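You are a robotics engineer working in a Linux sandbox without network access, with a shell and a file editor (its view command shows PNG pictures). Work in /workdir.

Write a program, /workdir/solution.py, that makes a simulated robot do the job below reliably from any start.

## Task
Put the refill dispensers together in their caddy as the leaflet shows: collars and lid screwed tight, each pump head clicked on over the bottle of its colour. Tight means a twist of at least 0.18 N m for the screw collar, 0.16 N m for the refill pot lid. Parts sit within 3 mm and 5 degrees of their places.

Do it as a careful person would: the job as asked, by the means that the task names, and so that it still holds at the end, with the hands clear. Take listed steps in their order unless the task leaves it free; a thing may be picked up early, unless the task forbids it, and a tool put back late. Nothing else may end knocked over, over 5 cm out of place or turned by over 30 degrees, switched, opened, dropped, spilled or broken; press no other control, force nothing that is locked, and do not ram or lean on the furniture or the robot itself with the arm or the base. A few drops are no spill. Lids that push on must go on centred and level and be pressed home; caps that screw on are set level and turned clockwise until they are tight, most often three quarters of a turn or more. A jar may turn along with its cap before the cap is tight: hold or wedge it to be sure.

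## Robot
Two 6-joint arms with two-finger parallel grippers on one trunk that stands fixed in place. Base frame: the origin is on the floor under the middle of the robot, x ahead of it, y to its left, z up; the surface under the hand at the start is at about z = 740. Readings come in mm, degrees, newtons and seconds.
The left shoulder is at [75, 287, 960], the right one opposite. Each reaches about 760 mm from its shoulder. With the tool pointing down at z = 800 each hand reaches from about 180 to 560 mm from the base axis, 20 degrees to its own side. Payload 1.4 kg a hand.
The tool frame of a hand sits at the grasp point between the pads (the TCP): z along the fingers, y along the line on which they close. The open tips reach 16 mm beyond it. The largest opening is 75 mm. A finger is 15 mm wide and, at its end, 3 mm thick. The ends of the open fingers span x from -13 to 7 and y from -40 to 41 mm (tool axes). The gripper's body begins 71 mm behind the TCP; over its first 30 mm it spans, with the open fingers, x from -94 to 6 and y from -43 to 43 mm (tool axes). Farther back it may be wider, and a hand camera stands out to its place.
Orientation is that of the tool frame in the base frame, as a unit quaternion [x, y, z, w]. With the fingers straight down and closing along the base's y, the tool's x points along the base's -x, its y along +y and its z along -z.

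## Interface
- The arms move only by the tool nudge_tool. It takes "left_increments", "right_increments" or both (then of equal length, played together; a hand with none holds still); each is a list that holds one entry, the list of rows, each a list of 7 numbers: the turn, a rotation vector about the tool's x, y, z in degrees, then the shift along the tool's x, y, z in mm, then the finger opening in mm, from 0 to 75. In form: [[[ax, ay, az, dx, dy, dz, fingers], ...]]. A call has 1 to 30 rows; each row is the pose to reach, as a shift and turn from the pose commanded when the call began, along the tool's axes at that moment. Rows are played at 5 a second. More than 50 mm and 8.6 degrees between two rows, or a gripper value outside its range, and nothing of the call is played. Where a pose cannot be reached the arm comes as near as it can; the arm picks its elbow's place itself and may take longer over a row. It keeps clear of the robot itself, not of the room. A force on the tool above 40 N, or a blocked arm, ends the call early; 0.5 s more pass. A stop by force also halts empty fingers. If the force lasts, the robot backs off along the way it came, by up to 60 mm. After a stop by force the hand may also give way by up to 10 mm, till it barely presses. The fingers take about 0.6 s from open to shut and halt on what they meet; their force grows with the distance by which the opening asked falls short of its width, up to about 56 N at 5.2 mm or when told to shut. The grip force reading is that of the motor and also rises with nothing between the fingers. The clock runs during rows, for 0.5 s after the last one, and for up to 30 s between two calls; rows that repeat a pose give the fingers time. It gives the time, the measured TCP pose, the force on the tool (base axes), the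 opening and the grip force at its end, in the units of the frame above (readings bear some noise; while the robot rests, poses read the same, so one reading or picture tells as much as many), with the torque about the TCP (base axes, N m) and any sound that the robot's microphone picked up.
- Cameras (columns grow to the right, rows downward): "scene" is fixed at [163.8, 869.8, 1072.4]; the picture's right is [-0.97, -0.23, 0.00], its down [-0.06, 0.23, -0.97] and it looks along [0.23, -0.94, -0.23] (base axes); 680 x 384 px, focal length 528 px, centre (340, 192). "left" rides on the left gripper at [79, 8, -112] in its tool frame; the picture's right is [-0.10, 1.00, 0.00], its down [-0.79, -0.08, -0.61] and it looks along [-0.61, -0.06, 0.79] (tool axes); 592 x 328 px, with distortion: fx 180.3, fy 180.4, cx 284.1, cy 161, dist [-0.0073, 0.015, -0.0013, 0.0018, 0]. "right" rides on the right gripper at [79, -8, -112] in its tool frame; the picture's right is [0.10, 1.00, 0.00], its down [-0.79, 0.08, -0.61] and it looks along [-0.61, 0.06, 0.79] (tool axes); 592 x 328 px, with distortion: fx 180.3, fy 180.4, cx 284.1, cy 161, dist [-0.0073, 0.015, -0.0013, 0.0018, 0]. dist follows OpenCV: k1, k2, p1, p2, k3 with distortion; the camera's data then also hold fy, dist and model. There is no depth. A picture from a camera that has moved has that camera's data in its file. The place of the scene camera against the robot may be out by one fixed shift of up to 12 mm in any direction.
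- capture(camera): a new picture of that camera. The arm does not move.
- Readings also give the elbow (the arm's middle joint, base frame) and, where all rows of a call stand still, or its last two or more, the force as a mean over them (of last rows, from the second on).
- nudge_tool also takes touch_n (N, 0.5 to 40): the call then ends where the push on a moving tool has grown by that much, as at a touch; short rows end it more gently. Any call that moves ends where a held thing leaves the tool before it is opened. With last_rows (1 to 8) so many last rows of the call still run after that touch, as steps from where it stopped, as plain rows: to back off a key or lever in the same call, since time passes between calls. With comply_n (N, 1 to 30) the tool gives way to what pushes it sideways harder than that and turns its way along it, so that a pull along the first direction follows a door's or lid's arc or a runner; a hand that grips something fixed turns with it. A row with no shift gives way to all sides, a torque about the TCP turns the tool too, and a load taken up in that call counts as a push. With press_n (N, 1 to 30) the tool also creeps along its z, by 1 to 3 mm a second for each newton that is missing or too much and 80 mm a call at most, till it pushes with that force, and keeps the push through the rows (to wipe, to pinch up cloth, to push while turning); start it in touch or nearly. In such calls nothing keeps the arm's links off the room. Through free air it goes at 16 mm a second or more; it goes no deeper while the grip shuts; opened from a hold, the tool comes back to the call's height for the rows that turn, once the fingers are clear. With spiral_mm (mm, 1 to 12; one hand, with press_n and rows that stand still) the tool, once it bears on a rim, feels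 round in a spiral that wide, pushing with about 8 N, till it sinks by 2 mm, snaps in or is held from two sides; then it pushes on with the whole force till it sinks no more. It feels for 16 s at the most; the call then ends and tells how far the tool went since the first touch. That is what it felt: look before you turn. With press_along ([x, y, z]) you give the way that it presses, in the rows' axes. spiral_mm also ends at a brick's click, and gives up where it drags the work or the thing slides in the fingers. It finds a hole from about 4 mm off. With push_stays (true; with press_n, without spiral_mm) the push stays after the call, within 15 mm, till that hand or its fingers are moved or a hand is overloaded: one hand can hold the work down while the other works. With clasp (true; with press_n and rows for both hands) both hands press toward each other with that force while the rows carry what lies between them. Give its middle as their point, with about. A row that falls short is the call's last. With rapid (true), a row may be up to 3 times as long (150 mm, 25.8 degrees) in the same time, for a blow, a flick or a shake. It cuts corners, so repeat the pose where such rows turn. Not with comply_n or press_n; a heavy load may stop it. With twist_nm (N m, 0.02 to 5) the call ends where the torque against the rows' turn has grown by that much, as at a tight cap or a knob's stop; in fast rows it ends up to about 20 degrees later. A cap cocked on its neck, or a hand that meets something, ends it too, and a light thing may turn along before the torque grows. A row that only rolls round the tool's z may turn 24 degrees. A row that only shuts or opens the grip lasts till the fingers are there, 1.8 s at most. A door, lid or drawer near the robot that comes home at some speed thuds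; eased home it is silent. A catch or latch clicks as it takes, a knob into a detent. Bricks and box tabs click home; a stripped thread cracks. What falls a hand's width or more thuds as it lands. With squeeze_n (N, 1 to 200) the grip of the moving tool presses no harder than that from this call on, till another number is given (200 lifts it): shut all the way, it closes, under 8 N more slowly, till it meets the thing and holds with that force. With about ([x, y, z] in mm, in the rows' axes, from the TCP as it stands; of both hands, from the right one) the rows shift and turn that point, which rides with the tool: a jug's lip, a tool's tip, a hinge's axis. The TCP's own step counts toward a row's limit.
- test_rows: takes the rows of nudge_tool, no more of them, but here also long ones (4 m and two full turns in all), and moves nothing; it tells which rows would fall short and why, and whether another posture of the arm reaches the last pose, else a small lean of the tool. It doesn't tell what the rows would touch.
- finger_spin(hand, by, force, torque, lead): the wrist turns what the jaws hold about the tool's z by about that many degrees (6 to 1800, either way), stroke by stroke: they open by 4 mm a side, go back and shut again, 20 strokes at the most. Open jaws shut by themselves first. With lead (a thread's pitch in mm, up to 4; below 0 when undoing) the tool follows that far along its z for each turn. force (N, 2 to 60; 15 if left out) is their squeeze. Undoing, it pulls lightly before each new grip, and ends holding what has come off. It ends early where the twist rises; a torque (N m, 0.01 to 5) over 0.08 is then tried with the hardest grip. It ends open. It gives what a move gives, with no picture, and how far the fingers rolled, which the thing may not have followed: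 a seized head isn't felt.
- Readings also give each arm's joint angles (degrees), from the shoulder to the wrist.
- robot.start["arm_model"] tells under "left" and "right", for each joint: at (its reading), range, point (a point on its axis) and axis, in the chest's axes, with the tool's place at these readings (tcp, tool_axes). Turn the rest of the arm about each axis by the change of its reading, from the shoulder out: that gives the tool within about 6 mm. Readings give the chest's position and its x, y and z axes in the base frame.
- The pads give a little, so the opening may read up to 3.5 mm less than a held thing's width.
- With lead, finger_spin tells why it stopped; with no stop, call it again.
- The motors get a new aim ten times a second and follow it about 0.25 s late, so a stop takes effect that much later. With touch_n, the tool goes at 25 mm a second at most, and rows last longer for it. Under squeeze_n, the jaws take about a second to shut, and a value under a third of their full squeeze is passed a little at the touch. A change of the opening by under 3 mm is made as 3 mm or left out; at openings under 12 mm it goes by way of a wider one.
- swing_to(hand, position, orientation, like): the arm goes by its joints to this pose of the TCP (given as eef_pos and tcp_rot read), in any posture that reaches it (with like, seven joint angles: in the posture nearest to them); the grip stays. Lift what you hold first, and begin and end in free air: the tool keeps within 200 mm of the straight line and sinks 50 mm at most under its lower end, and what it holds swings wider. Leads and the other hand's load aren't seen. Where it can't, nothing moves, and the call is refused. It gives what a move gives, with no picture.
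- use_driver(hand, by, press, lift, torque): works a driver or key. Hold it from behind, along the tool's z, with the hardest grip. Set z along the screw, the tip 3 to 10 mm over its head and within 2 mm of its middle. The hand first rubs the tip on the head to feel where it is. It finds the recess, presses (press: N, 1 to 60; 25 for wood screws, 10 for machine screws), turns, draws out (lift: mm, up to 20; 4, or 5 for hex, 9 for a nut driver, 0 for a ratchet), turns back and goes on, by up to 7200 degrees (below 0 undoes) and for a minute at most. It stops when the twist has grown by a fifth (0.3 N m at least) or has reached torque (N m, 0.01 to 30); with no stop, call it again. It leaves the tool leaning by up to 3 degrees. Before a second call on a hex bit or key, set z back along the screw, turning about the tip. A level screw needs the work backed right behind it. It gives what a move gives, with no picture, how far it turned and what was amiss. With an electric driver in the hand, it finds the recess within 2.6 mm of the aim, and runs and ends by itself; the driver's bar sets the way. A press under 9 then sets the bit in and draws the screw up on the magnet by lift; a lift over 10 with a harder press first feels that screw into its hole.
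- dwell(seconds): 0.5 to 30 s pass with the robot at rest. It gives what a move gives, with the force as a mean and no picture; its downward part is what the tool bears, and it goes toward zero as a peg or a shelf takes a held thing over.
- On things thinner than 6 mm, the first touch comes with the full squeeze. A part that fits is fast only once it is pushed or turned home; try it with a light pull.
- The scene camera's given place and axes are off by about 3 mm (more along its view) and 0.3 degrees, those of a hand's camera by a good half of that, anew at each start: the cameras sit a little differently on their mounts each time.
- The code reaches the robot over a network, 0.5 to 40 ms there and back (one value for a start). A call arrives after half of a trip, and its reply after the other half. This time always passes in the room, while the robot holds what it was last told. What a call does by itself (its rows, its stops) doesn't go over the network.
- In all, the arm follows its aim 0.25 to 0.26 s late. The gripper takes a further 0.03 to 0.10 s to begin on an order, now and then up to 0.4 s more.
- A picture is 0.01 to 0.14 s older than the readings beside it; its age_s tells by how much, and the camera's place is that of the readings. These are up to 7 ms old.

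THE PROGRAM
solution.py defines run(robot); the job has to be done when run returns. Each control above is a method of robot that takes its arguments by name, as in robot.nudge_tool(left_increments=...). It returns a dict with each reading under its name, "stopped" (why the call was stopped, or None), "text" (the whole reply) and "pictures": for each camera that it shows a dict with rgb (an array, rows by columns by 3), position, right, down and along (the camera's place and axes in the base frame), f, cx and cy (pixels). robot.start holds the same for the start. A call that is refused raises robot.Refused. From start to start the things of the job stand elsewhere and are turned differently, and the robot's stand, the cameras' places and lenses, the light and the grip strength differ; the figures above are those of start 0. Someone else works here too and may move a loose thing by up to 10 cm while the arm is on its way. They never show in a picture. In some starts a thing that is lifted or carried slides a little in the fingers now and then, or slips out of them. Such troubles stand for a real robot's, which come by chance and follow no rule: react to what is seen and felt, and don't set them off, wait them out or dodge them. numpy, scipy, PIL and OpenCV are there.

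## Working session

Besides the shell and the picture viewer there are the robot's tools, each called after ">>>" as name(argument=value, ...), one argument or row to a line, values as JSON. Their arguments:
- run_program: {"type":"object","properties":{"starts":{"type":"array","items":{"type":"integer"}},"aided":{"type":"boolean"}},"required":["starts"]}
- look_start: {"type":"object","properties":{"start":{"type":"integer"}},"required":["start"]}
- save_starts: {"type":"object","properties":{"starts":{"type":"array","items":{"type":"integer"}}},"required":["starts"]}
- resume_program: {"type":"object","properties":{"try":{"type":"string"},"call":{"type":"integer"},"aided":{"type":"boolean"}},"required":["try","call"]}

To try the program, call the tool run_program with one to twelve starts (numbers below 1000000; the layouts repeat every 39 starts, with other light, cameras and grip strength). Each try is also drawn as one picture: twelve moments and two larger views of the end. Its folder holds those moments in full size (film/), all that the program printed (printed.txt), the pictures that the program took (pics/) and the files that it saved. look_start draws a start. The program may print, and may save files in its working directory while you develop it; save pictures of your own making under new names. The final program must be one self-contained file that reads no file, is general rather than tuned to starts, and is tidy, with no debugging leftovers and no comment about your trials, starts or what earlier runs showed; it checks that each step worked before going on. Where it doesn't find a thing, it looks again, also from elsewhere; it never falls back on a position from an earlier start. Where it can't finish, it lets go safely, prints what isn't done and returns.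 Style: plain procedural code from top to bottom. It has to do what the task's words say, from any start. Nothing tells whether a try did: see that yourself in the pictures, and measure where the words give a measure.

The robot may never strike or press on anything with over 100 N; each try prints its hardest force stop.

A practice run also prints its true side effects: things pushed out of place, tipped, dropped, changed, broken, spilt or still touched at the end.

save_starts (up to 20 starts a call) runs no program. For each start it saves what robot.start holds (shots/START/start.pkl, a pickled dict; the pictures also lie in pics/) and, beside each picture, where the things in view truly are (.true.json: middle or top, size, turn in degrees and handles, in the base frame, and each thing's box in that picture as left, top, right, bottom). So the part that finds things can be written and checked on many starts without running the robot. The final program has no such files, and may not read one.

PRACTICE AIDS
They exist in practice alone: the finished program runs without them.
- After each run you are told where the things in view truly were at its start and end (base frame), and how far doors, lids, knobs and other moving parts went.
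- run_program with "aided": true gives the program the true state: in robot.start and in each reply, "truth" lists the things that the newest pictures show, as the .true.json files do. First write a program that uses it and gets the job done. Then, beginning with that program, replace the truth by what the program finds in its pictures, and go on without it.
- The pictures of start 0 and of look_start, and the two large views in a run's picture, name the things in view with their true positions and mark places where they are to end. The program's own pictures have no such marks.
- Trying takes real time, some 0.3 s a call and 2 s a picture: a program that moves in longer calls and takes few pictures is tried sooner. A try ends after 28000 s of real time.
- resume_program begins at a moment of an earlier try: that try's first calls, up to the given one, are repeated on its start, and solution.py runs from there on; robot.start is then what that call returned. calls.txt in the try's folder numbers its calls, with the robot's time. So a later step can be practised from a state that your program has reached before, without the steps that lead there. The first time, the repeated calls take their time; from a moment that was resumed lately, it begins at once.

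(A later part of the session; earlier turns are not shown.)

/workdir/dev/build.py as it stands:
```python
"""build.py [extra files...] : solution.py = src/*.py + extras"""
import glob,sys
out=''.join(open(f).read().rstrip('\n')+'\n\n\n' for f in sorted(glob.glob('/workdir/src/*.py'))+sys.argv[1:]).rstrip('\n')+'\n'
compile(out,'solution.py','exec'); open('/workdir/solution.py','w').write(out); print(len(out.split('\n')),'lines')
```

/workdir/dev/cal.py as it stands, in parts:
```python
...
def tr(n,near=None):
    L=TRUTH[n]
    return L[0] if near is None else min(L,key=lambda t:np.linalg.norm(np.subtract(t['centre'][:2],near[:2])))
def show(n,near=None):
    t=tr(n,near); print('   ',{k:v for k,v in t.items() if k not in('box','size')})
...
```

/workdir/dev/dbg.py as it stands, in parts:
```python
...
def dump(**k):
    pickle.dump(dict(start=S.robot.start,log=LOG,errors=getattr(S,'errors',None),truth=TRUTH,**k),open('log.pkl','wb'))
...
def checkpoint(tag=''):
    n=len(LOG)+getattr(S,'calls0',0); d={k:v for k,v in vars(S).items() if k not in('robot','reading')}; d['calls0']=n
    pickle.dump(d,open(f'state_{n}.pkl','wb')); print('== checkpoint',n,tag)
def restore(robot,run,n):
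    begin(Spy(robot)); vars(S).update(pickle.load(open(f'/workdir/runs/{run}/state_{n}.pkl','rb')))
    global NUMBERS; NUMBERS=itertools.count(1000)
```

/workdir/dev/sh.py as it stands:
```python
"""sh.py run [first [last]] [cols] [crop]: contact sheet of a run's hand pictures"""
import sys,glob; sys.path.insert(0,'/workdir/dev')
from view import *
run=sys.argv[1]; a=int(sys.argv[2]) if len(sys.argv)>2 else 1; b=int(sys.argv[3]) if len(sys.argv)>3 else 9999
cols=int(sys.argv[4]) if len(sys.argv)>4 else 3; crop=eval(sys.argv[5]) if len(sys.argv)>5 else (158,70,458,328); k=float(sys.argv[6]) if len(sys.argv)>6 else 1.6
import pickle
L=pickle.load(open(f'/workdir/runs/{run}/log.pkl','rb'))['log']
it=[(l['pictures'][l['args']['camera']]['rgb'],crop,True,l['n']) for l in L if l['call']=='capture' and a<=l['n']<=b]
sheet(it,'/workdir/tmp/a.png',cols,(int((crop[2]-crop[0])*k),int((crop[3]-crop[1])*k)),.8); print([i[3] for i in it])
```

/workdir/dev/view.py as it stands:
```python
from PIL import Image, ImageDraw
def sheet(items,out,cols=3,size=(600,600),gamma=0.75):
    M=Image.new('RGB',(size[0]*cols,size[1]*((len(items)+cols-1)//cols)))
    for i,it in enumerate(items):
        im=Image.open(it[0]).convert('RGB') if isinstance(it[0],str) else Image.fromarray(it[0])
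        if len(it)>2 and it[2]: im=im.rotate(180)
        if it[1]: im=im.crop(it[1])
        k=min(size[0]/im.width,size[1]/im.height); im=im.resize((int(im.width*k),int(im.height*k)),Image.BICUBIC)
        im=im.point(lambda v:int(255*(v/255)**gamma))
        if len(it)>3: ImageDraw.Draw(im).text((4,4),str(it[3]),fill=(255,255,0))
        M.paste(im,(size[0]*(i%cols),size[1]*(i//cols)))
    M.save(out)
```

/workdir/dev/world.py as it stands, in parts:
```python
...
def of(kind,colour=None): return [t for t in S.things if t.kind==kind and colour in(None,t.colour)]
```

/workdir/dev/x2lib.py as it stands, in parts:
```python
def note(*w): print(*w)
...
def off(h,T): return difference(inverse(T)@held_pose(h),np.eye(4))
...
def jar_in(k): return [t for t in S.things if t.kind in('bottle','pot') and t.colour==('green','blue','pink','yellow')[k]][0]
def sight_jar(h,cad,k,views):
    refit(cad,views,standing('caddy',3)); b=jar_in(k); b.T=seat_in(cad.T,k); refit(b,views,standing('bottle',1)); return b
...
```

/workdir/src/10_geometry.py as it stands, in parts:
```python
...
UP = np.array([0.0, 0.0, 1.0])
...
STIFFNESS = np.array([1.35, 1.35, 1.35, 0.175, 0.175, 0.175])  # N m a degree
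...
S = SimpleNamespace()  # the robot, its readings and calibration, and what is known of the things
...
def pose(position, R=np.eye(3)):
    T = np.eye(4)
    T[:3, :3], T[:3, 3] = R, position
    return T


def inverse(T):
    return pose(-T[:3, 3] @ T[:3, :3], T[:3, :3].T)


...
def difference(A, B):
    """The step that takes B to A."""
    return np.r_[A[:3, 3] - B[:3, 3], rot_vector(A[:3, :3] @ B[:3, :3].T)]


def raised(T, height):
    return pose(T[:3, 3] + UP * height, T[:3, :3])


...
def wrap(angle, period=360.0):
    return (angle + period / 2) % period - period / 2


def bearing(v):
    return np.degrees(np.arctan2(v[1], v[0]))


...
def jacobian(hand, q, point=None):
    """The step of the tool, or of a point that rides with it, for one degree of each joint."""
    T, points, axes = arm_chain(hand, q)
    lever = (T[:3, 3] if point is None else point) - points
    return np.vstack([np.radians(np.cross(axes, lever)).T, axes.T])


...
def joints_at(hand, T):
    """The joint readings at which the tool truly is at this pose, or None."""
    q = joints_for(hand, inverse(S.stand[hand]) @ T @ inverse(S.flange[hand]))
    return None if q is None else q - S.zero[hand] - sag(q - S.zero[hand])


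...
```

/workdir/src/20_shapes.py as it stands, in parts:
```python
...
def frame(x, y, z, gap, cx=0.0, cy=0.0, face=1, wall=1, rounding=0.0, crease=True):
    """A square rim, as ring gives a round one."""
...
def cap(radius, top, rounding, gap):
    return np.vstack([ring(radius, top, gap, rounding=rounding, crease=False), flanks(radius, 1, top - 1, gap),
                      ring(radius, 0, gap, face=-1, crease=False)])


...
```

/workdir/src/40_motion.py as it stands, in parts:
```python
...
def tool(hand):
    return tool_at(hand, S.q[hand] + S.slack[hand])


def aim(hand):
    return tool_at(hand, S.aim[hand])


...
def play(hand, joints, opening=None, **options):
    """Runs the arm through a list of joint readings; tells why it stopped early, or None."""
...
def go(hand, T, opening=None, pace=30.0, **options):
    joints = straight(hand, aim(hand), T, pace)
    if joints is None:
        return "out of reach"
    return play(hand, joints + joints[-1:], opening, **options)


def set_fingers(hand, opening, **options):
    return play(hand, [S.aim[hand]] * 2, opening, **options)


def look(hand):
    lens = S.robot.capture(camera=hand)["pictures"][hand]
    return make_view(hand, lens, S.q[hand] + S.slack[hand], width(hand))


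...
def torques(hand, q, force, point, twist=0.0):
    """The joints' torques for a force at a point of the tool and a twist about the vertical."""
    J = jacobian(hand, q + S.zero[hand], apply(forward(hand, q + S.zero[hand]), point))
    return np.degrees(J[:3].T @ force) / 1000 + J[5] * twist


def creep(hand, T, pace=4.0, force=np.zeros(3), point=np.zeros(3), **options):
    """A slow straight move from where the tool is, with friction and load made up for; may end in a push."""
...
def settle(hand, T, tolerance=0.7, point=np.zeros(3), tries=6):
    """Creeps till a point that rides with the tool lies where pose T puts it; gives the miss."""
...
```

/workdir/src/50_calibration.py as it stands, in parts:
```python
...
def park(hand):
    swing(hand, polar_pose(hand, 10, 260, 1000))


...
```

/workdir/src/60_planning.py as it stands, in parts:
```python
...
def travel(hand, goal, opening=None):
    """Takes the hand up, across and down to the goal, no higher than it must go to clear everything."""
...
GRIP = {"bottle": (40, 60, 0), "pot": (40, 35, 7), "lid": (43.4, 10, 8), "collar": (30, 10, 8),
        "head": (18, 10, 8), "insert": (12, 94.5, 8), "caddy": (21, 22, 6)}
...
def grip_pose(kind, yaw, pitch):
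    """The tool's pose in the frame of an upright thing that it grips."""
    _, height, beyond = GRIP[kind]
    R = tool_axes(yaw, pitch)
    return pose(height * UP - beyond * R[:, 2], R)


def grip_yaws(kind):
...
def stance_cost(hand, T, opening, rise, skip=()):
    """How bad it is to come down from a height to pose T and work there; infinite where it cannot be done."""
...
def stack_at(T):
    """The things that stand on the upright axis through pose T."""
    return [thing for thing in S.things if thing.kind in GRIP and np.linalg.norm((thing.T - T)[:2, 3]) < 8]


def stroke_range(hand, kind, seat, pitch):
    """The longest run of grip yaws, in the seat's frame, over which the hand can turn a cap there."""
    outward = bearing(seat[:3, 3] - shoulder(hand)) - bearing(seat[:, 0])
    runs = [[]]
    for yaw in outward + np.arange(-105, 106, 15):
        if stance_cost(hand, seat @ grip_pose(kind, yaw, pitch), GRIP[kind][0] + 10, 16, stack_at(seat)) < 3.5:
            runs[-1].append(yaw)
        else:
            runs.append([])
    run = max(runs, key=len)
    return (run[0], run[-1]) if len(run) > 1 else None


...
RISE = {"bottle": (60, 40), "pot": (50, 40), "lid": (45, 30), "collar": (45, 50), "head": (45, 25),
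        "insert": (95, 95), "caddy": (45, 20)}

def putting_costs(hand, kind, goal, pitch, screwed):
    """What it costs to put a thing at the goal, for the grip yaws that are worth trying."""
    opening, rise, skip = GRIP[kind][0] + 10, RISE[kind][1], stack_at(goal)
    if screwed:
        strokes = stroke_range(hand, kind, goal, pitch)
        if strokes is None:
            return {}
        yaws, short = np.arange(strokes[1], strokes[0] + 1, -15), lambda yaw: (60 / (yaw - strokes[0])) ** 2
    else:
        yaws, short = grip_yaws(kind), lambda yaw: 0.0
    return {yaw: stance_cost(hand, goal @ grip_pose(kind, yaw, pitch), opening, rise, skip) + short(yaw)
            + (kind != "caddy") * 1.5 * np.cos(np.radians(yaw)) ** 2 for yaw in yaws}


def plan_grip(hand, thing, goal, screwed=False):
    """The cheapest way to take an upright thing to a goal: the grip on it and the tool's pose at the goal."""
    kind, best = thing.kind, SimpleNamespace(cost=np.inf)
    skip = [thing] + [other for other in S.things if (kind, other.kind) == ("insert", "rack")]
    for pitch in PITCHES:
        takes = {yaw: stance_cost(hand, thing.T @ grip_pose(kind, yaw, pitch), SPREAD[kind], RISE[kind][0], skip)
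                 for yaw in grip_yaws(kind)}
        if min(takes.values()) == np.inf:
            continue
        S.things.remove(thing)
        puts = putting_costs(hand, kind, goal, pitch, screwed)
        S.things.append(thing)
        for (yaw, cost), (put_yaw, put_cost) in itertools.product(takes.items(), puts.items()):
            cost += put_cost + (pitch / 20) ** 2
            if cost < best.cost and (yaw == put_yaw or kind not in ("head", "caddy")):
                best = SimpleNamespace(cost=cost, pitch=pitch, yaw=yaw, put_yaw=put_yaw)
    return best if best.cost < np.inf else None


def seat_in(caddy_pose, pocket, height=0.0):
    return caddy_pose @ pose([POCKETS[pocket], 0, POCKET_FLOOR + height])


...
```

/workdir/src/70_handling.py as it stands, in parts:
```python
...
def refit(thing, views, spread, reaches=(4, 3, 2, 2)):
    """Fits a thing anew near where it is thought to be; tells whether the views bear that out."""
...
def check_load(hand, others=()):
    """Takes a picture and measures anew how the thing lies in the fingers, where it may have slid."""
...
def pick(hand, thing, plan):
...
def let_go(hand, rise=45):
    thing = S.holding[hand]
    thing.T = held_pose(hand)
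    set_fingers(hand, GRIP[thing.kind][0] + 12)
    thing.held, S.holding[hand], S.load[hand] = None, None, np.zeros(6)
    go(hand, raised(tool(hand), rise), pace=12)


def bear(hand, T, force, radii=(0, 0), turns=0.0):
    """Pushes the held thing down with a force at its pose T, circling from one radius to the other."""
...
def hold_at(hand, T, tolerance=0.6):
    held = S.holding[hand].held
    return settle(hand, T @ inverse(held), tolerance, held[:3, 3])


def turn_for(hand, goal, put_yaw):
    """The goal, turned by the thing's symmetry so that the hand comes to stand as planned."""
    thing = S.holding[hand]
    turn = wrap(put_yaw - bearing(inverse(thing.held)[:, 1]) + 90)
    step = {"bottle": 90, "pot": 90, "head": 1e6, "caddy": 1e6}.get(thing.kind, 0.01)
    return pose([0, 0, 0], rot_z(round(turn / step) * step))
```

```bash
cd /workdir && export OMP_NUM_THREADS=1 OPENBLAS_NUM_THREADS=1
cat > src/75_screwing.py <<'EOF'
# ---------------------------------------------------------------- screwing

LEAD = 3.0
TIGHT = 0.33  # N m, well above what is asked for and well below what strips a thread


def best_strokes(hand, cap):
    """The pitch at which the hand turns the cap farthest in one stroke, and the yaws at the stroke's ends."""
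    ranges = [(pitch, stroke_range(hand, cap.kind, cap.T, pitch)) for pitch in (0, 8, 15, 22, 30)]
    ranges = [(min(ends[1] - ends[0], 150) - 1.5 * pitch, pitch, *ends) for pitch, ends in ranges if ends]
    return max(ranges)[1:] if ranges else None


def arc(hand, cap, pitch, start, end, step, force=0.0):
    """The joints that take the hand round the cap's axis between two yaws, pushing down with a force."""
    rows = []
    for yaw in np.linspace(start, end, int(abs(end - start) / step) + 2)[1:]:
        grip = grip_pose(cap.kind, yaw, pitch)
        q = joints_at(hand, raised(cap.T @ grip, 1.5))
        rows.append(q + torques(hand, q, -UP * force, inverse(grip)[:3, 3]) / STIFFNESS)
    return rows


def yaw_on(hand, cap, near):
    """The hand's yaw in the cap's frame."""
    return near + wrap(bearing((inverse(cap.T) @ tool(hand))[:, 1]) - 90 - near)


def twist_of(hand):
    """The clockwise twist with which the hand turns, from how far its joints are held back."""
    held_back = (S.aim[hand] - S.q[hand]) * STIFFNESS
    return -np.linalg.solve(np.diag([0.057] * 3 + [1] * 3) * 0 + (jacobian(hand, S.q[hand]) * [[0.0573]] ).T, held_back)[5]
EOF
python3 - <<'EOF'
p='/workdir/src/75_screwing.py'; s=open(p).read()
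s=s[:s.index('def twist_of')]+'''def effort(hand):
    """The force and the twist, in N and N m, that the hand exerts, from how far its joints are held back."""
    J = jacobian(hand, S.q[hand] + S.zero[hand])
    J[:3] = np.degrees(J[:3]) / 1000
    return np.linalg.solve(J.T, (S.aim[hand] - S.q[hand]) * STIFFNESS)


def tighten(hand, cap, pitch, yaw, last):
    """Turns on in small steps, pressing down so that the caddy stays; tells whether the cap got tight."""
    firm = 0
    while yaw - 4 > last - 8 and firm < 2:
        rows = arc(hand, cap, pitch, yaw, yaw - 3.6, 1.5, 7.0)
        play(hand, rows + rows[-1:])
        yaw = yaw_on(hand, cap, yaw)
        note("   tighten", round(yaw, 1), effort(hand), S.reading[hand + "_ft_torque"])
        firm = firm + 1 if -effort(hand)[5] > TIGHT else 0
    return firm == 2


def screw(hand, cap):
    """Turns a cap that sits on its neck clockwise, stroke by stroke; tells whether it got tight."""
    pitch, last, first = best_strokes(hand, cap)
    note("  strokes", pitch, last, first)
    opening, turn, tight = GRIP[cap.kind][0] + 11, 0.0, False
    travel(hand, raised(cap.T @ grip_pose(cap.kind, first, pitch), 35), opening)
    while turn < 1500 and not tight:
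        settle(hand, raised(cap.T @ grip_pose(cap.kind, first, pitch), 1.5), 1.0, tries=3)
        set_fingers(hand, 0, squeeze_n=45)
        rows = arc(hand, cap, pitch, first, last, 7 if turn < 500 else 4, 2.5)
        stopped = play(hand, rows + rows[-1:], twist_nm=0.15)
        yaw = yaw_on(hand, cap, (first + last) / 2)
        note("  stroke", round(turn + first - yaw), stopped, effort(hand), difference(tool(hand), cap.T @ grip_pose(cap.kind, yaw, pitch))[:3])
        if stopped or -effort(hand)[5] > 0.15:
            tight = tighten(hand, cap, pitch, yaw, last)
            yaw = yaw_on(hand, cap, yaw)
        turn += first - yaw
        cap.T = raised(cap.T, -LEAD * (first - yaw) / 360)
        play(hand, [S.q[hand]] * 2)
        set_fingers(hand, opening)
        if not tight:
            play(hand, arc(hand, cap, pitch, yaw, first, 8))
    go(hand, raised(tool(hand), 45), pace=12)
    return tight
'''
open(p,'w').write(s)
p='/workdir/src/60_planning.py'; s=open(p).read()
a=s.index('def putting_costs'); b=s.index('def plan_grip')
s=s[:a]+'''def putting_costs(hand, kind, goal, pitch):
    """What it costs to put a thing at the goal with each grip; a view across the caddy is worth something."""
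    opening, rise, skip = GRIP[kind][0] + 10, RISE[kind][1], stack_at(goal)
    return {yaw: stance_cost(hand, goal @ grip_pose(kind, yaw, pitch), opening, rise, skip)
            + (kind != "caddy") * 1.5 * np.cos(np.radians(yaw)) ** 2 for yaw in grip_yaws(kind)}


'''+s[b:]
s=s.replace("goal, screwed=False)","goal)").replace("pitch, screwed)","pitch)").replace("stack_at(seat)) < 3.5","stack_at(seat)) < 2.5")
open(p,'w').write(s)
EOF
cat > dev/x3.py <<'EOF'
def sounds(): return [x for x in S.reading['text'].split('\n') if not x.startswith(('time','left','right','chest'))]
def put_cap(h,th,cad,k,rest):
    b=jar_in(k); plan=plan_grip(h,th,seat_in(cad.T,k,rest)); print(plan); pick(h,th,plan)
    turn=turn_for(h,None,plan.put_yaw); seat=lambda z=0: pose(b.T[:3,3],cad.T[:3,:3])@pose([0,0,rest+z])@turn
    name='screw collar' if k<3 else 'refill pot lid'
    travel(h,seat(50 if k<3 else 28)@inverse(th.held)); sight_jar(h,cad,k,[check_load(h)])
    if k<3: hold_at(h,seat(38),1)
    z=24 if k<3 else 10
    hold_at(h,seat(z),1); sight_jar(h,cad,k,[check_load(h)]); hold_at(h,seat(z-1)); print('hover',off(h,seat()))
    creep(h,seat(-1)@inverse(th.held),4); print('down',off(h,seat()))
    bear(h,seat(off(h,seat())[2]),3,(1,2.5),2); print('wig',off(h,seat())); let_go(h,40); show(name,seat()[:3,3])
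    th.T=seat()@inverse(turn); refit(th,[look(h)],[.5,.5,4,.1,.1,.01]); th.T=seat()@inverse(turn)
    print(screw(h,th)); look(h); show(name,seat()[:3,3]); show('bottle caddy'); checkpoint()
def run(robot):
    restore(robot,'015_start1',224); cad=of('caddy')[0]; h='right'
    try:
        for k,th in enumerate(sorted(of('collar'),key=lambda t:t.T[0,3])): put_cap(h,th,cad,k,88)
    finally: dump()
EOF
python3 dev/build.py dev/dbg.py dev/cal.py dev/world.py dev/x2lib.py dev/x3.py
```

```text
1271 lines
```

>>> resume_program(
  try="015_start1",
  call=224,
  aided=true,
)

```text
start 1: the program ran to its end; ended at 859 s after 228 calls; force stops 0; side effects: none; picture: runs/019_start1/film.png
truly, at the start (base frame, mm): bottle caddy middle [431.0, 27.0, 755.0], turned -43.0 degrees; cleanser dispenser middle [597.0, 172.0, 787.0], turned -46.0 degrees; pump insert middle [522.0, -178.0, 812.0], turned -91.0 degrees; toner dispenser middle [503.0, 345.0, 795.0], turned -12.0 degrees; pump insert middle [521.0, -248.0, 812.0], turned -91.0 degrees; lotion dispenser middle [627.0, 336.0, 787.0], turned 25.0 degrees; pump insert middle [521.0, -318.0, 812.0], turned -91.0 degrees; refill pot middle [511.0, 270.0, 776.0], turned 66.0 degrees; screw collar middle [470.0, -167.0, 756.0], turned -64.0 degrees; pump head middle [444.0, -244.0, 757.0], turned -36.0 degrees; screw collar middle [620.0, -348.0, 748.0], turned 56.0 degrees; pump head middle [380.0, -299.0, 757.0], turned -101.0 degrees; screw collar middle [608.0, -213.0, 748.0], turned -77.0 degrees; pump head middle [409.0, -153.0, 757.0], turned -100.0 degrees; refill pot lid middle [431.0, 300.0, 756.0], turned -47.0 degrees; bottle board middle [465.0, 300.0, 745.0], turned -90.0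 degrees
truly, at the end (base frame, mm): bottle caddy middle [317.0, 19.0, 755.0], turned 89.0 degrees; cleanser dispenser middle [316.0, -74.0, 795.0], turned -92.0 degrees; pump insert middle [316.0, -75.0, 816.0], turned -79.0 degrees; toner dispenser middle [316.0, -12.0, 795.0], turned -92.0 degrees; pump insert middle [317.0, -12.0, 816.0], turned -79.0 degrees; lotion dispenser middle [317.0, 50.0, 795.0], turned -92.0 degrees; pump insert middle [317.0, 49.0, 816.0], turned -8.0 degrees; refill pot middle [318.0, 112.0, 776.0], turned 89.0 degrees; screw collar middle [316.0, -74.0, 838.0], turned 151.0 degrees; pump head middle [444.0, -244.0, 757.0], turned -36.0 degrees; screw collar middle [317.0, 50.0, 838.0], turned -27.0 degrees; pump head middle [380.0, -299.0, 757.0], turned -101.0 degrees; screw collar middle [316.0, -12.0, 838.0], turned -148.0 degrees; pump head middle [410.0, -153.0, 757.0], turned -100.0 degrees; refill pot lid middle [431.0, 300.0, 756.0], turned -47.0 degrees; bottle board middle [465.0, 300.0, 745.0], turned -90.0 degrees
load collar 49 0.96 0.023 [ 0.03 -0.05  0.05 -0.01  0.15  0.  ]
  refit caddy 23 0.84 0.0 [-0.44 -0.47  0.01  0.   -0.   -0.25] [316.33  18.64 739.96]
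  refit bottle 68 0.6 -0.026 [-0.43  1.11 -0.06 -0.    0.02 -0.37] [316.36  50.75 747.88]
  load collar 49 0.95 0.022 [-0.04 -0.01 -0.03 -0.    0.13  0.  ]
  refit caddy 30 0.85 0.0 [-0.02 -0.83  0.03  0.01  0.    0.02] [316.31  17.81 739.99]
  refit bottle 70 0.69 -0.024 [-0.66  1.41 -0.07 -0.    0.01 -0.33] [316.11  50.21 747.9 ]
hover [ 0.06 -0.09 22.7   0.23 -0.07 -0.37]
down [ 3.18  0.37  6.8   0.15 -0.74 -0.52]
wig [ 1.76  0.22  6.98  0.09 -0.38 -0.24]
    {'name': 'screw collar', 'centre': [317.0, 51.0, 853.0], 'yaw': 46.0, 'tilt': 15, 'foot_top_z': [839.0, 866.0]}
  refit collar 46 0.48 0.021 [-0.19  0.41 -0.98 -0.   -0.    0.  ] [315.96  50.65 834.93]
  strokes 0 -140.3458252219396 69.6541747780604
  stroke 210 None [-2.15 -1.68 -1.5   0.36 -0.45 -0.09] [ 1.65  0.13 -1.97]
  stroke 421 None [-2.19 -2.69 -1.46  0.57 -0.54 -0.11] [ 0.57  0.04 -2.48]
  stroke 631 None [-0.73 -0.54 -0.78  0.02 -0.11 -0.02] [ 1.65  0.19 -2.77]
  stroke 841 None [-1.95 -1.62 -2.73  0.42 -0.43 -0.15] [0.51 0.52 1.13]
   tighten -143.5 [-4.53 -4.23 -7.35  1.07 -1.05 -0.34] [-0.21, 0.01, 0.06]
   tighten -147.4 [-2.85 -2.92 -7.05  0.72 -0.67 -0.17] [-0.11, 0.05, 0.05]
  stroke 1058 None [ 0.05  0.43 -0.79 -0.25  0.09  0.  ] [ 1.26  1.12 -1.97]
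  stroke 1154 stopped in row 26 (right hand): the torque grew by the amount asked; the commanded pose is now the measured one [-0. -0. -0. -0.  0. -0.] [-0.03  1.76 -0.11]
   tighten -28.8 [ 0.25 -0.04 -5.81 -0.04  0.09 -0.24] [-0.11, -0.08, 0.21]
   tighten -30.3 [ 0.35  0.03 -5.76 -0.05  0.11 -0.3 ] [-0.07, 0.01, 0.29]
   tighten -31.9 [-0.11 -0.32 -5.8   0.03 -0.01 -0.29] [-0.07, 0.0, 0.23]
   tighten -33.7 [-1.11 -1.7  -6.08  0.36 -0.26 -0.27] [-0.06, 0.0, 0.25]
   tighten -35.7 [ 1.79  1.87 -5.32 -0.51  0.45 -0.22] [-0.06, 0.06, 0.23]
   tighten -37.9 [-1.17 -1.62 -5.95  0.33 -0.26 -0.2 ] [-0.08, 0.03, 0.19]
   tighten -40.4 [-1.3  -1.75 -5.93  0.36 -0.27 -0.17] [-0.11, -0.05, 0.19]
   tighten -41.6 [-0.07 -0.17 -5.58 -0.04  0.03 -0.35] [-0.09, 0.01, 0.33]
   tighten -42.6 [-0.39 -0.57 -5.66  0.06 -0.04 -0.39] [-0.09, 0.04, 0.34]
True
    {'name': 'screw collar', 'centre': [317.0, 50.0, 838.0], 'yaw': -27.0, 'tilt': 0, 'foot_top_z': [830.0, 847.0]}
    {'name': 'bottle caddy', 'centre': [317.0, 19.0, 755.0], 'yaw': 89.0, 'tilt': 0, 'foot_top_z': [740.0, 770.0]}
== checkpoint 452
```

```bash
cd /workdir && grep -vE "refit (caddy|bottle)" runs/019_start1/printed.txt | sed 's/(right hand): the torque grew by the amount asked; the commanded pose is now the measured one//' | cut -c1-130 | head -62;  python3 dev/sh.py 019_start1 1 292 8 "(216,70,386,270)" 1.0
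```

```text
namespace(cost=np.float64(4.237568200021083), pitch=-10, yaw=195, put_yaw=270)
  refit collar 73 0.7 -0.017 [ 1.   -2.27 -0.01 -0.    0.01  0.  ] [ 471.   -169.27  747.99]
  refit collar 146 0.72 0.007 [ 0.11 -0.45 -0.01 -0.01 -0.    0.  ] [ 471.11 -169.72  747.97]
  shut 30.3 [-1.5   1.   18.75]
  refit collar 44 0.55 0.017 [ 1.96  2.36  0.02 -0.01  0.01  0.  ] [ 473.07 -167.37  747.99]
  load collar 45 0.57 0.009 [ 0.14 -0.12 -0.07  0.01  0.06 -0.  ]
  load collar 45 0.82 0.015 [-0.05 -0.21 -0.01  0.09 -0.29  0.  ]
  load collar 45 0.71 0.0 [-0.3   0.38  1.45  0.14 -1.06  0.02]
hover [ 0.26 -0.66 22.59 -0.01 -0.03  0.05]
down [-0.58 -0.67  0.13  0.01  0.16 -0.01]
wig [-1.03 -1.08 -0.25 -0.08  0.28 -0.04]
    {'name': 'screw collar', 'centre': [316.0, -74.0, 844.0], 'yaw': 164.0, 'tilt': 0, 'foot_top_z': [836.0, 853.0]}
  refit collar 57 0.92 0.006 [-0.09  0.05 -1.13  0.    0.01 -0.  ] [314.49 -74.32 834.89]
  strokes 0 -152.37344389661735 57.62655610338264
  stroke 209 None [-3.86 -2.99 -1.41  0.66 -0.83 -0.31] [ 3.07  0.96 -0.87]
   tighten -155.0 [-2.22 -1.48 -5.08  0.28 -0.42 -0.19] [0.02, -0.03, 0.06]
   tighten -158.1 [-2.9  -0.98 -4.95  0.19 -0.55 -0.23] [0.0, -0.08, 0.05]
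  stroke 425 None [-1.46 -0.71 -0.64  0.11 -0.22 -0.17] [ 1.88  0.28 -1.57]
   tighten -154.9 [-4.93 -3.42 -5.29  0.78 -1.12 -0.32] [-0.07, 0.04, 0.1]
   tighten -158.4 [-1.34 -1.09 -4.58  0.15 -0.22 -0.1 ] [-0.09, 0.11, 0.05]
  stroke 642 None [-1.27 -0.57 -1.11  0.11 -0.21 -0.07] [ 1.62 -0.2  -0.96]
  stroke 732 stopped in row 25  [-0.  0. -0. -0.  0. -0.] [-0.16  1.53  0.42]
   tighten -34.7 [ 1.35  0.35 -5.53 -0.15  0.34 -0.28] [-0.04, -0.05, 0.23]
   tighten -36.0 [ 1.65  0.69 -5.48 -0.23  0.41 -0.33] [-0.06, 0.06, 0.31]
   tighten -37.3 [ 1.64  1.05 -5.41 -0.31  0.41 -0.35] [-0.11, 0.02, 0.32]
True
    {'name': 'screw collar', 'centre': [316.0, -74.0, 838.0], 'yaw': 151.0, 'tilt': 0, 'foot_top_z': [830.0, 847.0]}
    {'name': 'bottle caddy', 'centre': [317.0, 19.0, 755.0], 'yaw': 90.0, 'tilt': 0, 'foot_top_z': [740.0, 770.0]}
== checkpoint 297 
namespace(cost=np.float64(3.4908189329689234), pitch=22, yaw=150, put_yaw=285)
  refit collar 75 0.87 0.033 [ 4.95  0.39  0.03 -0.01  0.   -0.  ] [ 612.95 -212.61  740.03]
  refit collar 150 0.77 0.028 [ 0.1   0.11  0.03 -0.02  0.    0.  ] [ 613.05 -212.5   740.07]
  shut 29.6 [ 3.6  -0.82 20.48]
  refit collar 49 0.8 -0.007 [1.05 0.19 0.02 0.   0.   0.  ] [ 614.1  -212.32  740.08]
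  load collar 50 1.0 0.016 [ 0.02 -0.16 -0.19 -0.04 -0.01 -0.  ]
  load collar 50 0.98 0.02 [-0.02 -0.03 -0.02 -0.05  0.08  0.  ]
  load collar 50 0.96 0.02 [-0.05  0.04 -0.02 -0.03  0.14  0.  ]
hover [ 0.02  0.55 23.2  -0.01 -0.12 -0.4 ]
down [-3.44 -0.17  3.27 -0.11  0.54 -0.45]
wig [ 0.83  0.22 -1.38 -0.02 -0.64 -0.44]
    {'name': 'screw collar', 'centre': [317.0, -13.0, 844.0], 'yaw': -133.0, 'tilt': 0, 'foot_top_z': [836.0, 853.0]}
  refit collar 45 0.96 0.003 [ 0.24 -0.77  1.34  0.    0.   -0.  ] [316.19 -12.71 837.26]
  strokes 0 -146.02483727842622 63.975162721573795
  stroke 210 None [-4.07 -4.   -1.5   0.93 -0.95 -0.23] [ 1.62  0.2  -2.34]
   tighten -150.0 [-2.01 -2.11 -5.12  0.42 -0.43 -0.09] [-0.05, -0.04, 0.02]
  stroke 424 None [-4.54 -4.06 -2.12  0.96 -1.09 -0.24] [ 1.15  0.87 -1.01]
   tighten -149.9 [-1.85 -1.31 -5.58  0.23 -0.41 -0.11] [-0.07, 0.02, 0.04]
   tighten -153.9 [-3.78 -3.55 -5.98  0.79 -0.93 -0.19] [-0.06, 0.03, 0.12]
  stroke 642 None [-5.05 -4.69 -1.77  1.09 -1.19 -0.31] [ 1.09  1.42 -1.79]
   tighten -149.5 [-4.41 -3.62 -5.66  0.82 -1.02 -0.25] [-0.05, -0.04, 0.04]
   tighten -153.2 [-4.99 -4.55 -5.76  1.03 -1.19 -0.3 ] [0.0, -0.02, 0.1]
  stroke 734 stopped in row 23  [-0. -0. -0. -0.  0. -0.] [-0.62  0.38 -0.82]
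   tighten -22.9 [ 2.99  2.98 -4.82 -0.72  0.74 -0.32] [-0.05, -0.04, 0.25]
   tighten -24.6 [ 1.32  0.79 -5.24 -0.19  0.32 -0.3 ] [-0.01, -0.12, 0.29]
   tighten -25.8 [ 2.35  1.64 -5.02 -0.39  0.57 -0.36] [0.0, 0.0, 0.32]
   tighten -26.8 [ 2.26  1.74 -4.92 -0.42  0.55 -0.41] [0.0, -0.14, 0.35]
True
    {'name': 'screw collar', 'centre': [317.0, -12.0, 838.0], 'yaw': -148.0, 'tilt': 0, 'foot_top_z': [830.0, 847.0]}
    {'name': 'bottle caddy', 'centre': [317.0, 19.0, 755.0], 'yaw': 89.0, 'tilt': 0, 'foot_top_z': [740.0, 770.0]}
== checkpoint 364 
namespace(cost=np.float64(1.8277852064781202), pitch=22, yaw=330, put_yaw=285)
  refit collar 75 0.77 0.026 [ 2.03 -2.82  0.02 -0.01  0.01  0.  ] [ 622.03 -350.82  740.02]
[3, 5, 13, 15, 18, 25, 36, 73, 75, 77, 85, 87, 89, 93, 99, 140, 143, 145, 153, 155, 158, 161, 168, 228]
```

View /workdir/tmp/a.png

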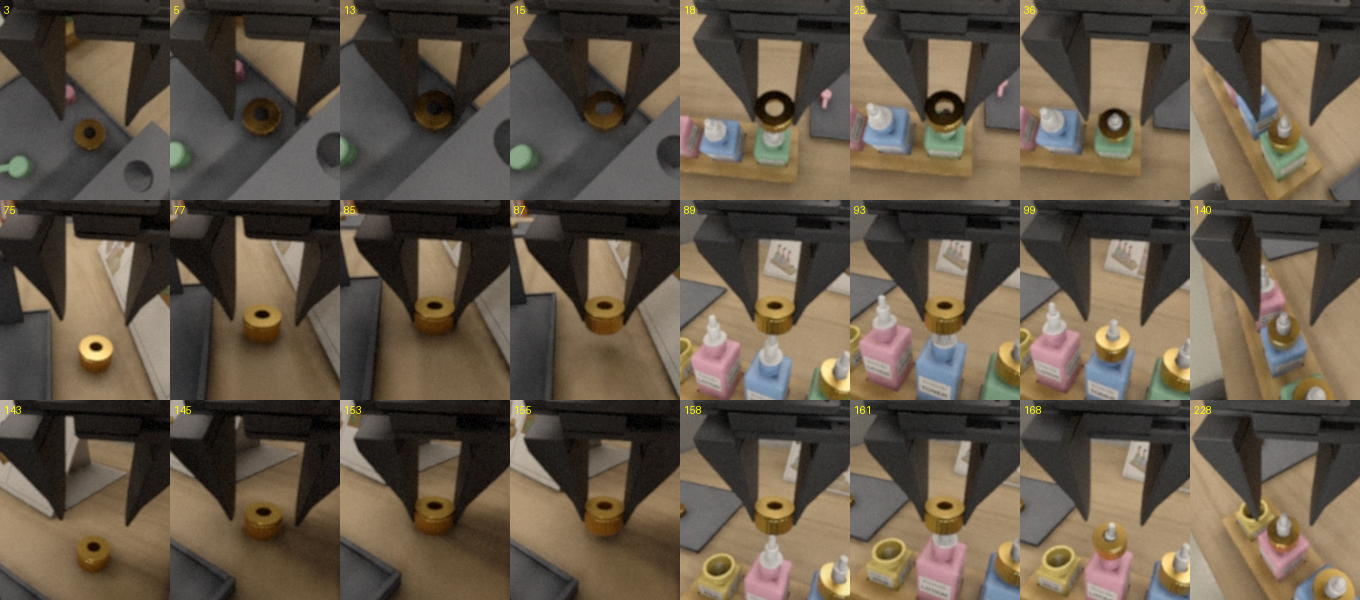

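```bash
cd /workdir && export OMP_NUM_THREADS=1 OPENBLAS_NUM_THREADS=1
python3 - <<'EOF'
s=open('/workdir/dev/x3.py').read(); s=s[:s.index('def run(robot)')]; open('/workdir/dev/x2lib.py','a').write(s)
p='/workdir/src/75_screwing.py'; s=open(p).read()
a=s.index('def effort'); b=s.index('def tighten')
s=s[:a]+'''def twist_of(hand):
    """The clockwise twist with which the hand turns, without the joints' friction."""
    return S.reading[hand + "_ft_torque"][2] - 0.04


'''+s[b:]
s=s.replace("-effort(hand)[5]","twist_of(hand)").replace("effort(hand)","twist_of(hand)").replace("TIGHT = 0.33","TIGHT = 0.29")
open(p,'w').write(s)
EOF
cat > dev/x3.py <<'EOF'
def run(robot):
    restore(robot,'019_start1',452); cad=of('caddy')[0]; h='right'
    try:
        for th in of('head'): print(th.T[:3,3],plan_grip(h,th,seat_in(cad.T,0,112)))
        k=0; th=min(of('head'),key=lambda t:t.T[0,3]); b=jar_in(k)
        plan=plan_grip(h,th,seat_in(cad.T,k,112)); pick(h,th,plan)
        seat=lambda z=0: pose(b.T[:3,3],cad.T[:3,:3])@pose([0,0,122.5+z])
        travel(h,seat(25)@inverse(th.held)); sight_jar(h,cad,k,[check_load(h)])
        hold_at(h,seat(6),1); sight_jar(h,cad,k,[check_load(h)]); hold_at(h,seat(3)); print('hover',off(h,seat())); checkpoint()
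        for z in (0,-3,-6,-9):
            creep(h,seat(z)@inverse(th.held),3); o=off(h,seat()); print(z,o,tr('pump head',seat()[:3,3])['centre'],tr('pump head',seat()[:3,3])['foot_top_z'])
            if o[2]>z+2: break
        look(h)
        for r in ((.5,3),(3,5)):
            if off(h,seat())[2]>-3: bear(h,seat(off(h,seat())[2]),1.5,r,4); print('wig',off(h,seat()))
        for F in (3,6,9,12,15,18,22,26):
            o=off(h,seat()); bear(h,seat(o[2]),F); t=tr('pump head',seat()[:3,3]); print(F,off(h,seat()),S.reading[h+'_wrist_force'],t['foot_top_z'],t['tilt'],sounds())
            if 'click' in S.reading['text']: break
        look(h); play(h,[S.q[h]]*2); let_go(h,40); look(h); show('pump head',seat()[:3,3]); th.T=seat(-10); park(h); checkpoint()
        put_cap('left',of('lid')[0],cad,3,48)
    finally: dump()
EOF
sed -i 's/plan=plan_grip(h,th,seat_in(cad.T,k,81),True)/plan=plan_grip(h,th,seat_in(cad.T,k,81))/' dev/x2lib.py
python3 dev/build.py dev/dbg.py dev/cal.py dev/world.py dev/x2lib.py dev/x3.py
```

```text
1285 lines
```

>>> resume_program(
  try="019_start1",
  call=452,
  aided=true,
)

```text
start 1: the program crashed; ended at 935 s after 45 calls; force stops 2, the hardest at 40 N; side effects: rd collar3 on the floor; rd collar1 is still touched; rd blue head is still touched; picture: runs/020_start1/film.png
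truly, at the start (base frame, mm): bottle caddy middle [431.0, 27.0, 755.0], turned -43.0 degrees; cleanser dispenser middle [597.0, 172.0, 787.0], turned -46.0 degrees; pump insert middle [522.0, -178.0, 812.0], turned -91.0 degrees; toner dispenser middle [503.0, 345.0, 795.0], turned -12.0 degrees; pump insert middle [521.0, -248.0, 812.0], turned -91.0 degrees; lotion dispenser middle [627.0, 336.0, 787.0], turned 25.0 degrees; pump insert middle [521.0, -318.0, 812.0], turned -91.0 degrees; refill pot middle [511.0, 270.0, 776.0], turned 66.0 degrees; screw collar middle [470.0, -167.0, 756.0], turned -64.0 degrees; pump head middle [444.0, -244.0, 757.0], turned -36.0 degrees; screw collar middle [620.0, -348.0, 748.0], turned 56.0 degrees; pump head middle [380.0, -299.0, 757.0], turned -101.0 degrees; screw collar middle [608.0, -213.0, 748.0], turned -77.0 degrees; pump head middle [409.0, -153.0, 757.0], turned -100.0 degrees; refill pot lid middle [431.0, 300.0, 756.0], turned -47.0 degrees; bottle board middle [465.0, 300.0, 745.0], turned -90.0 degrees
truly, at the end (base frame, mm): bottle caddy middle [309.0, 1.0, 755.0], turned 88.0 degrees; cleanser dispenser middle [306.0, -93.0, 795.0], turned -92.0 degrees; pump insert middle [305.0, -92.0, 816.0], turned -79.0 degrees; toner dispenser middle [307.0, -30.0, 795.0], turned -92.0 degrees; pump insert middle [306.0, -29.0, 816.0], turned -87.0 degrees; lotion dispenser middle [310.0, 31.0, 795.0], turned -92.0 degrees; pump insert middle [311.0, 30.0, 816.0], turned -92.0 degrees; refill pot middle [313.0, 94.0, 776.0], turned 88.0 degrees; screw collar middle [306.0, -92.0, 838.0], turned 175.0 degrees; pump head middle [443.0, -244.0, 757.0], turned -36.0 degrees; screw collar middle [620.0, -348.0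, 748.0], turned 56.0 degrees; pump head middle [320.0, -76.0, 859.0], turned 78.0 degrees; screw collar middle [148.0, -287.0, 8.0], turned 119.0 degrees; pump head middle [409.0, -154.0, 757.0], turned -100.0 degrees; refill pot lid middle [431.0, 300.0, 756.0], turned -47.0 degrees; pump board middle [456.0, -248.0, 789.0], turned -91.0 degrees
5.01 -1.59 -0.02  0.   -0.   -0.62] [311.3   16.21 739.97]
  refit bottle 13 0.46 -0.002 [ 1.31 -0.4  -0.03  0.    0.02 -0.07] [316.27 -75.59 748.  ]
hover [ 0.05  0.23  1.58  0.05  0.13 -0.1 ]
== checkpoint 482 
0 [-0.31  0.32 -1.12 -0.04  0.03 -0.07] [326.0, -77.0, 907.0] [894.0, 921.0]
-3 [-0.11  0.38 -5.83  0.12  0.09 -0.08] [326.0, -77.0, 907.0] [894.0, 921.0]
-6 [-0.23  0.45 -6.97  0.06  0.   -0.09] [326.0, -77.0, 907.0] [894.0, 921.0]
-9 [ -1.04   0.86 -11.92   0.32   0.41  -0.16] [326.0, -77.0, 907.0] [894.0, 921.0]
3 [ -1.2    5.4  -19.67   1.62   0.12  -0.35] [-0.5, -1.4, 0.1] [854.0, 880.0] 13 ['stops so far: 2, the hardest at 40 N']
6 [ -0.23   7.59 -28.3    2.44  -0.13  -0.29] [0.0, 2.1, 5.0] [846.0, 872.0] 12 ['stops so far: 2, the hardest at 40 N']
9 [ -0.41   7.78 -29.73   2.42  -0.15  -0.35] [-1.3, 1.6, 12.4] [846.0, 872.0] 13 ['stops so far: 2, the hardest at 40 N']
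12 [  0.13   8.21 -30.45   2.29  -0.13  -0.06] [0.0, 2.6, 14.8] [846.0, 872.0] 13 ['stops so far: 2, the hardest at 40 N']
15 [  0.04   8.25 -31.17   2.18  -0.16  -0.03] [-0.3, 2.0, 18.4] [846.0, 872.0] 13 ['stops so far: 2, the hardest at 40 N']
18 [  0.11   8.24 -31.51   2.18  -0.19   0.07] [-2.0, 0.4, 21.3] [846.0, 872.0] 13 ['stops so far: 2, the hardest at 40 N']
22 [  0.31   9.22 -32.57   2.43  -0.1    0.08] [-1.6, -1.3, 26.0] [846.0, 872.0] 13 ['stops so far: 2, the hardest at 40 N']
26 [ -1.35  10.69 -35.2    2.7    0.28   0.1 ] [-0.3, 1.7, 27.5] [846.0, 872.0] 13 ['stops so far: 2, the hardest at 40 N']
Traceback (most recent call last):
  File "solution.py", line 1282, in run
    look(h); play(h,[S.q[h]]*2); let_go(h,40); look(h); show('pump head',seat()[:3,3]); th.T=seat(-10); park(h); checkpoint()
             ~~~~^^^^^^^^^^^^^^
  File "solution.py", line 540, in play
    reply = take(S.robot.nudge_tool(**{hand + "_increments": [rows]}, **options))
                 ~~~~~~~~~~~~~~~~~~^^^^^^^^^^^^^^^^^^^^^^^^^^^^^^^^^^^^^^^^^^^^^
  File "solution.py", line 1150, in f
    r=getattr(s.r,name)(**k); s.note(r)
Refused: row 1 steps farther than a row can; nothing moved
```

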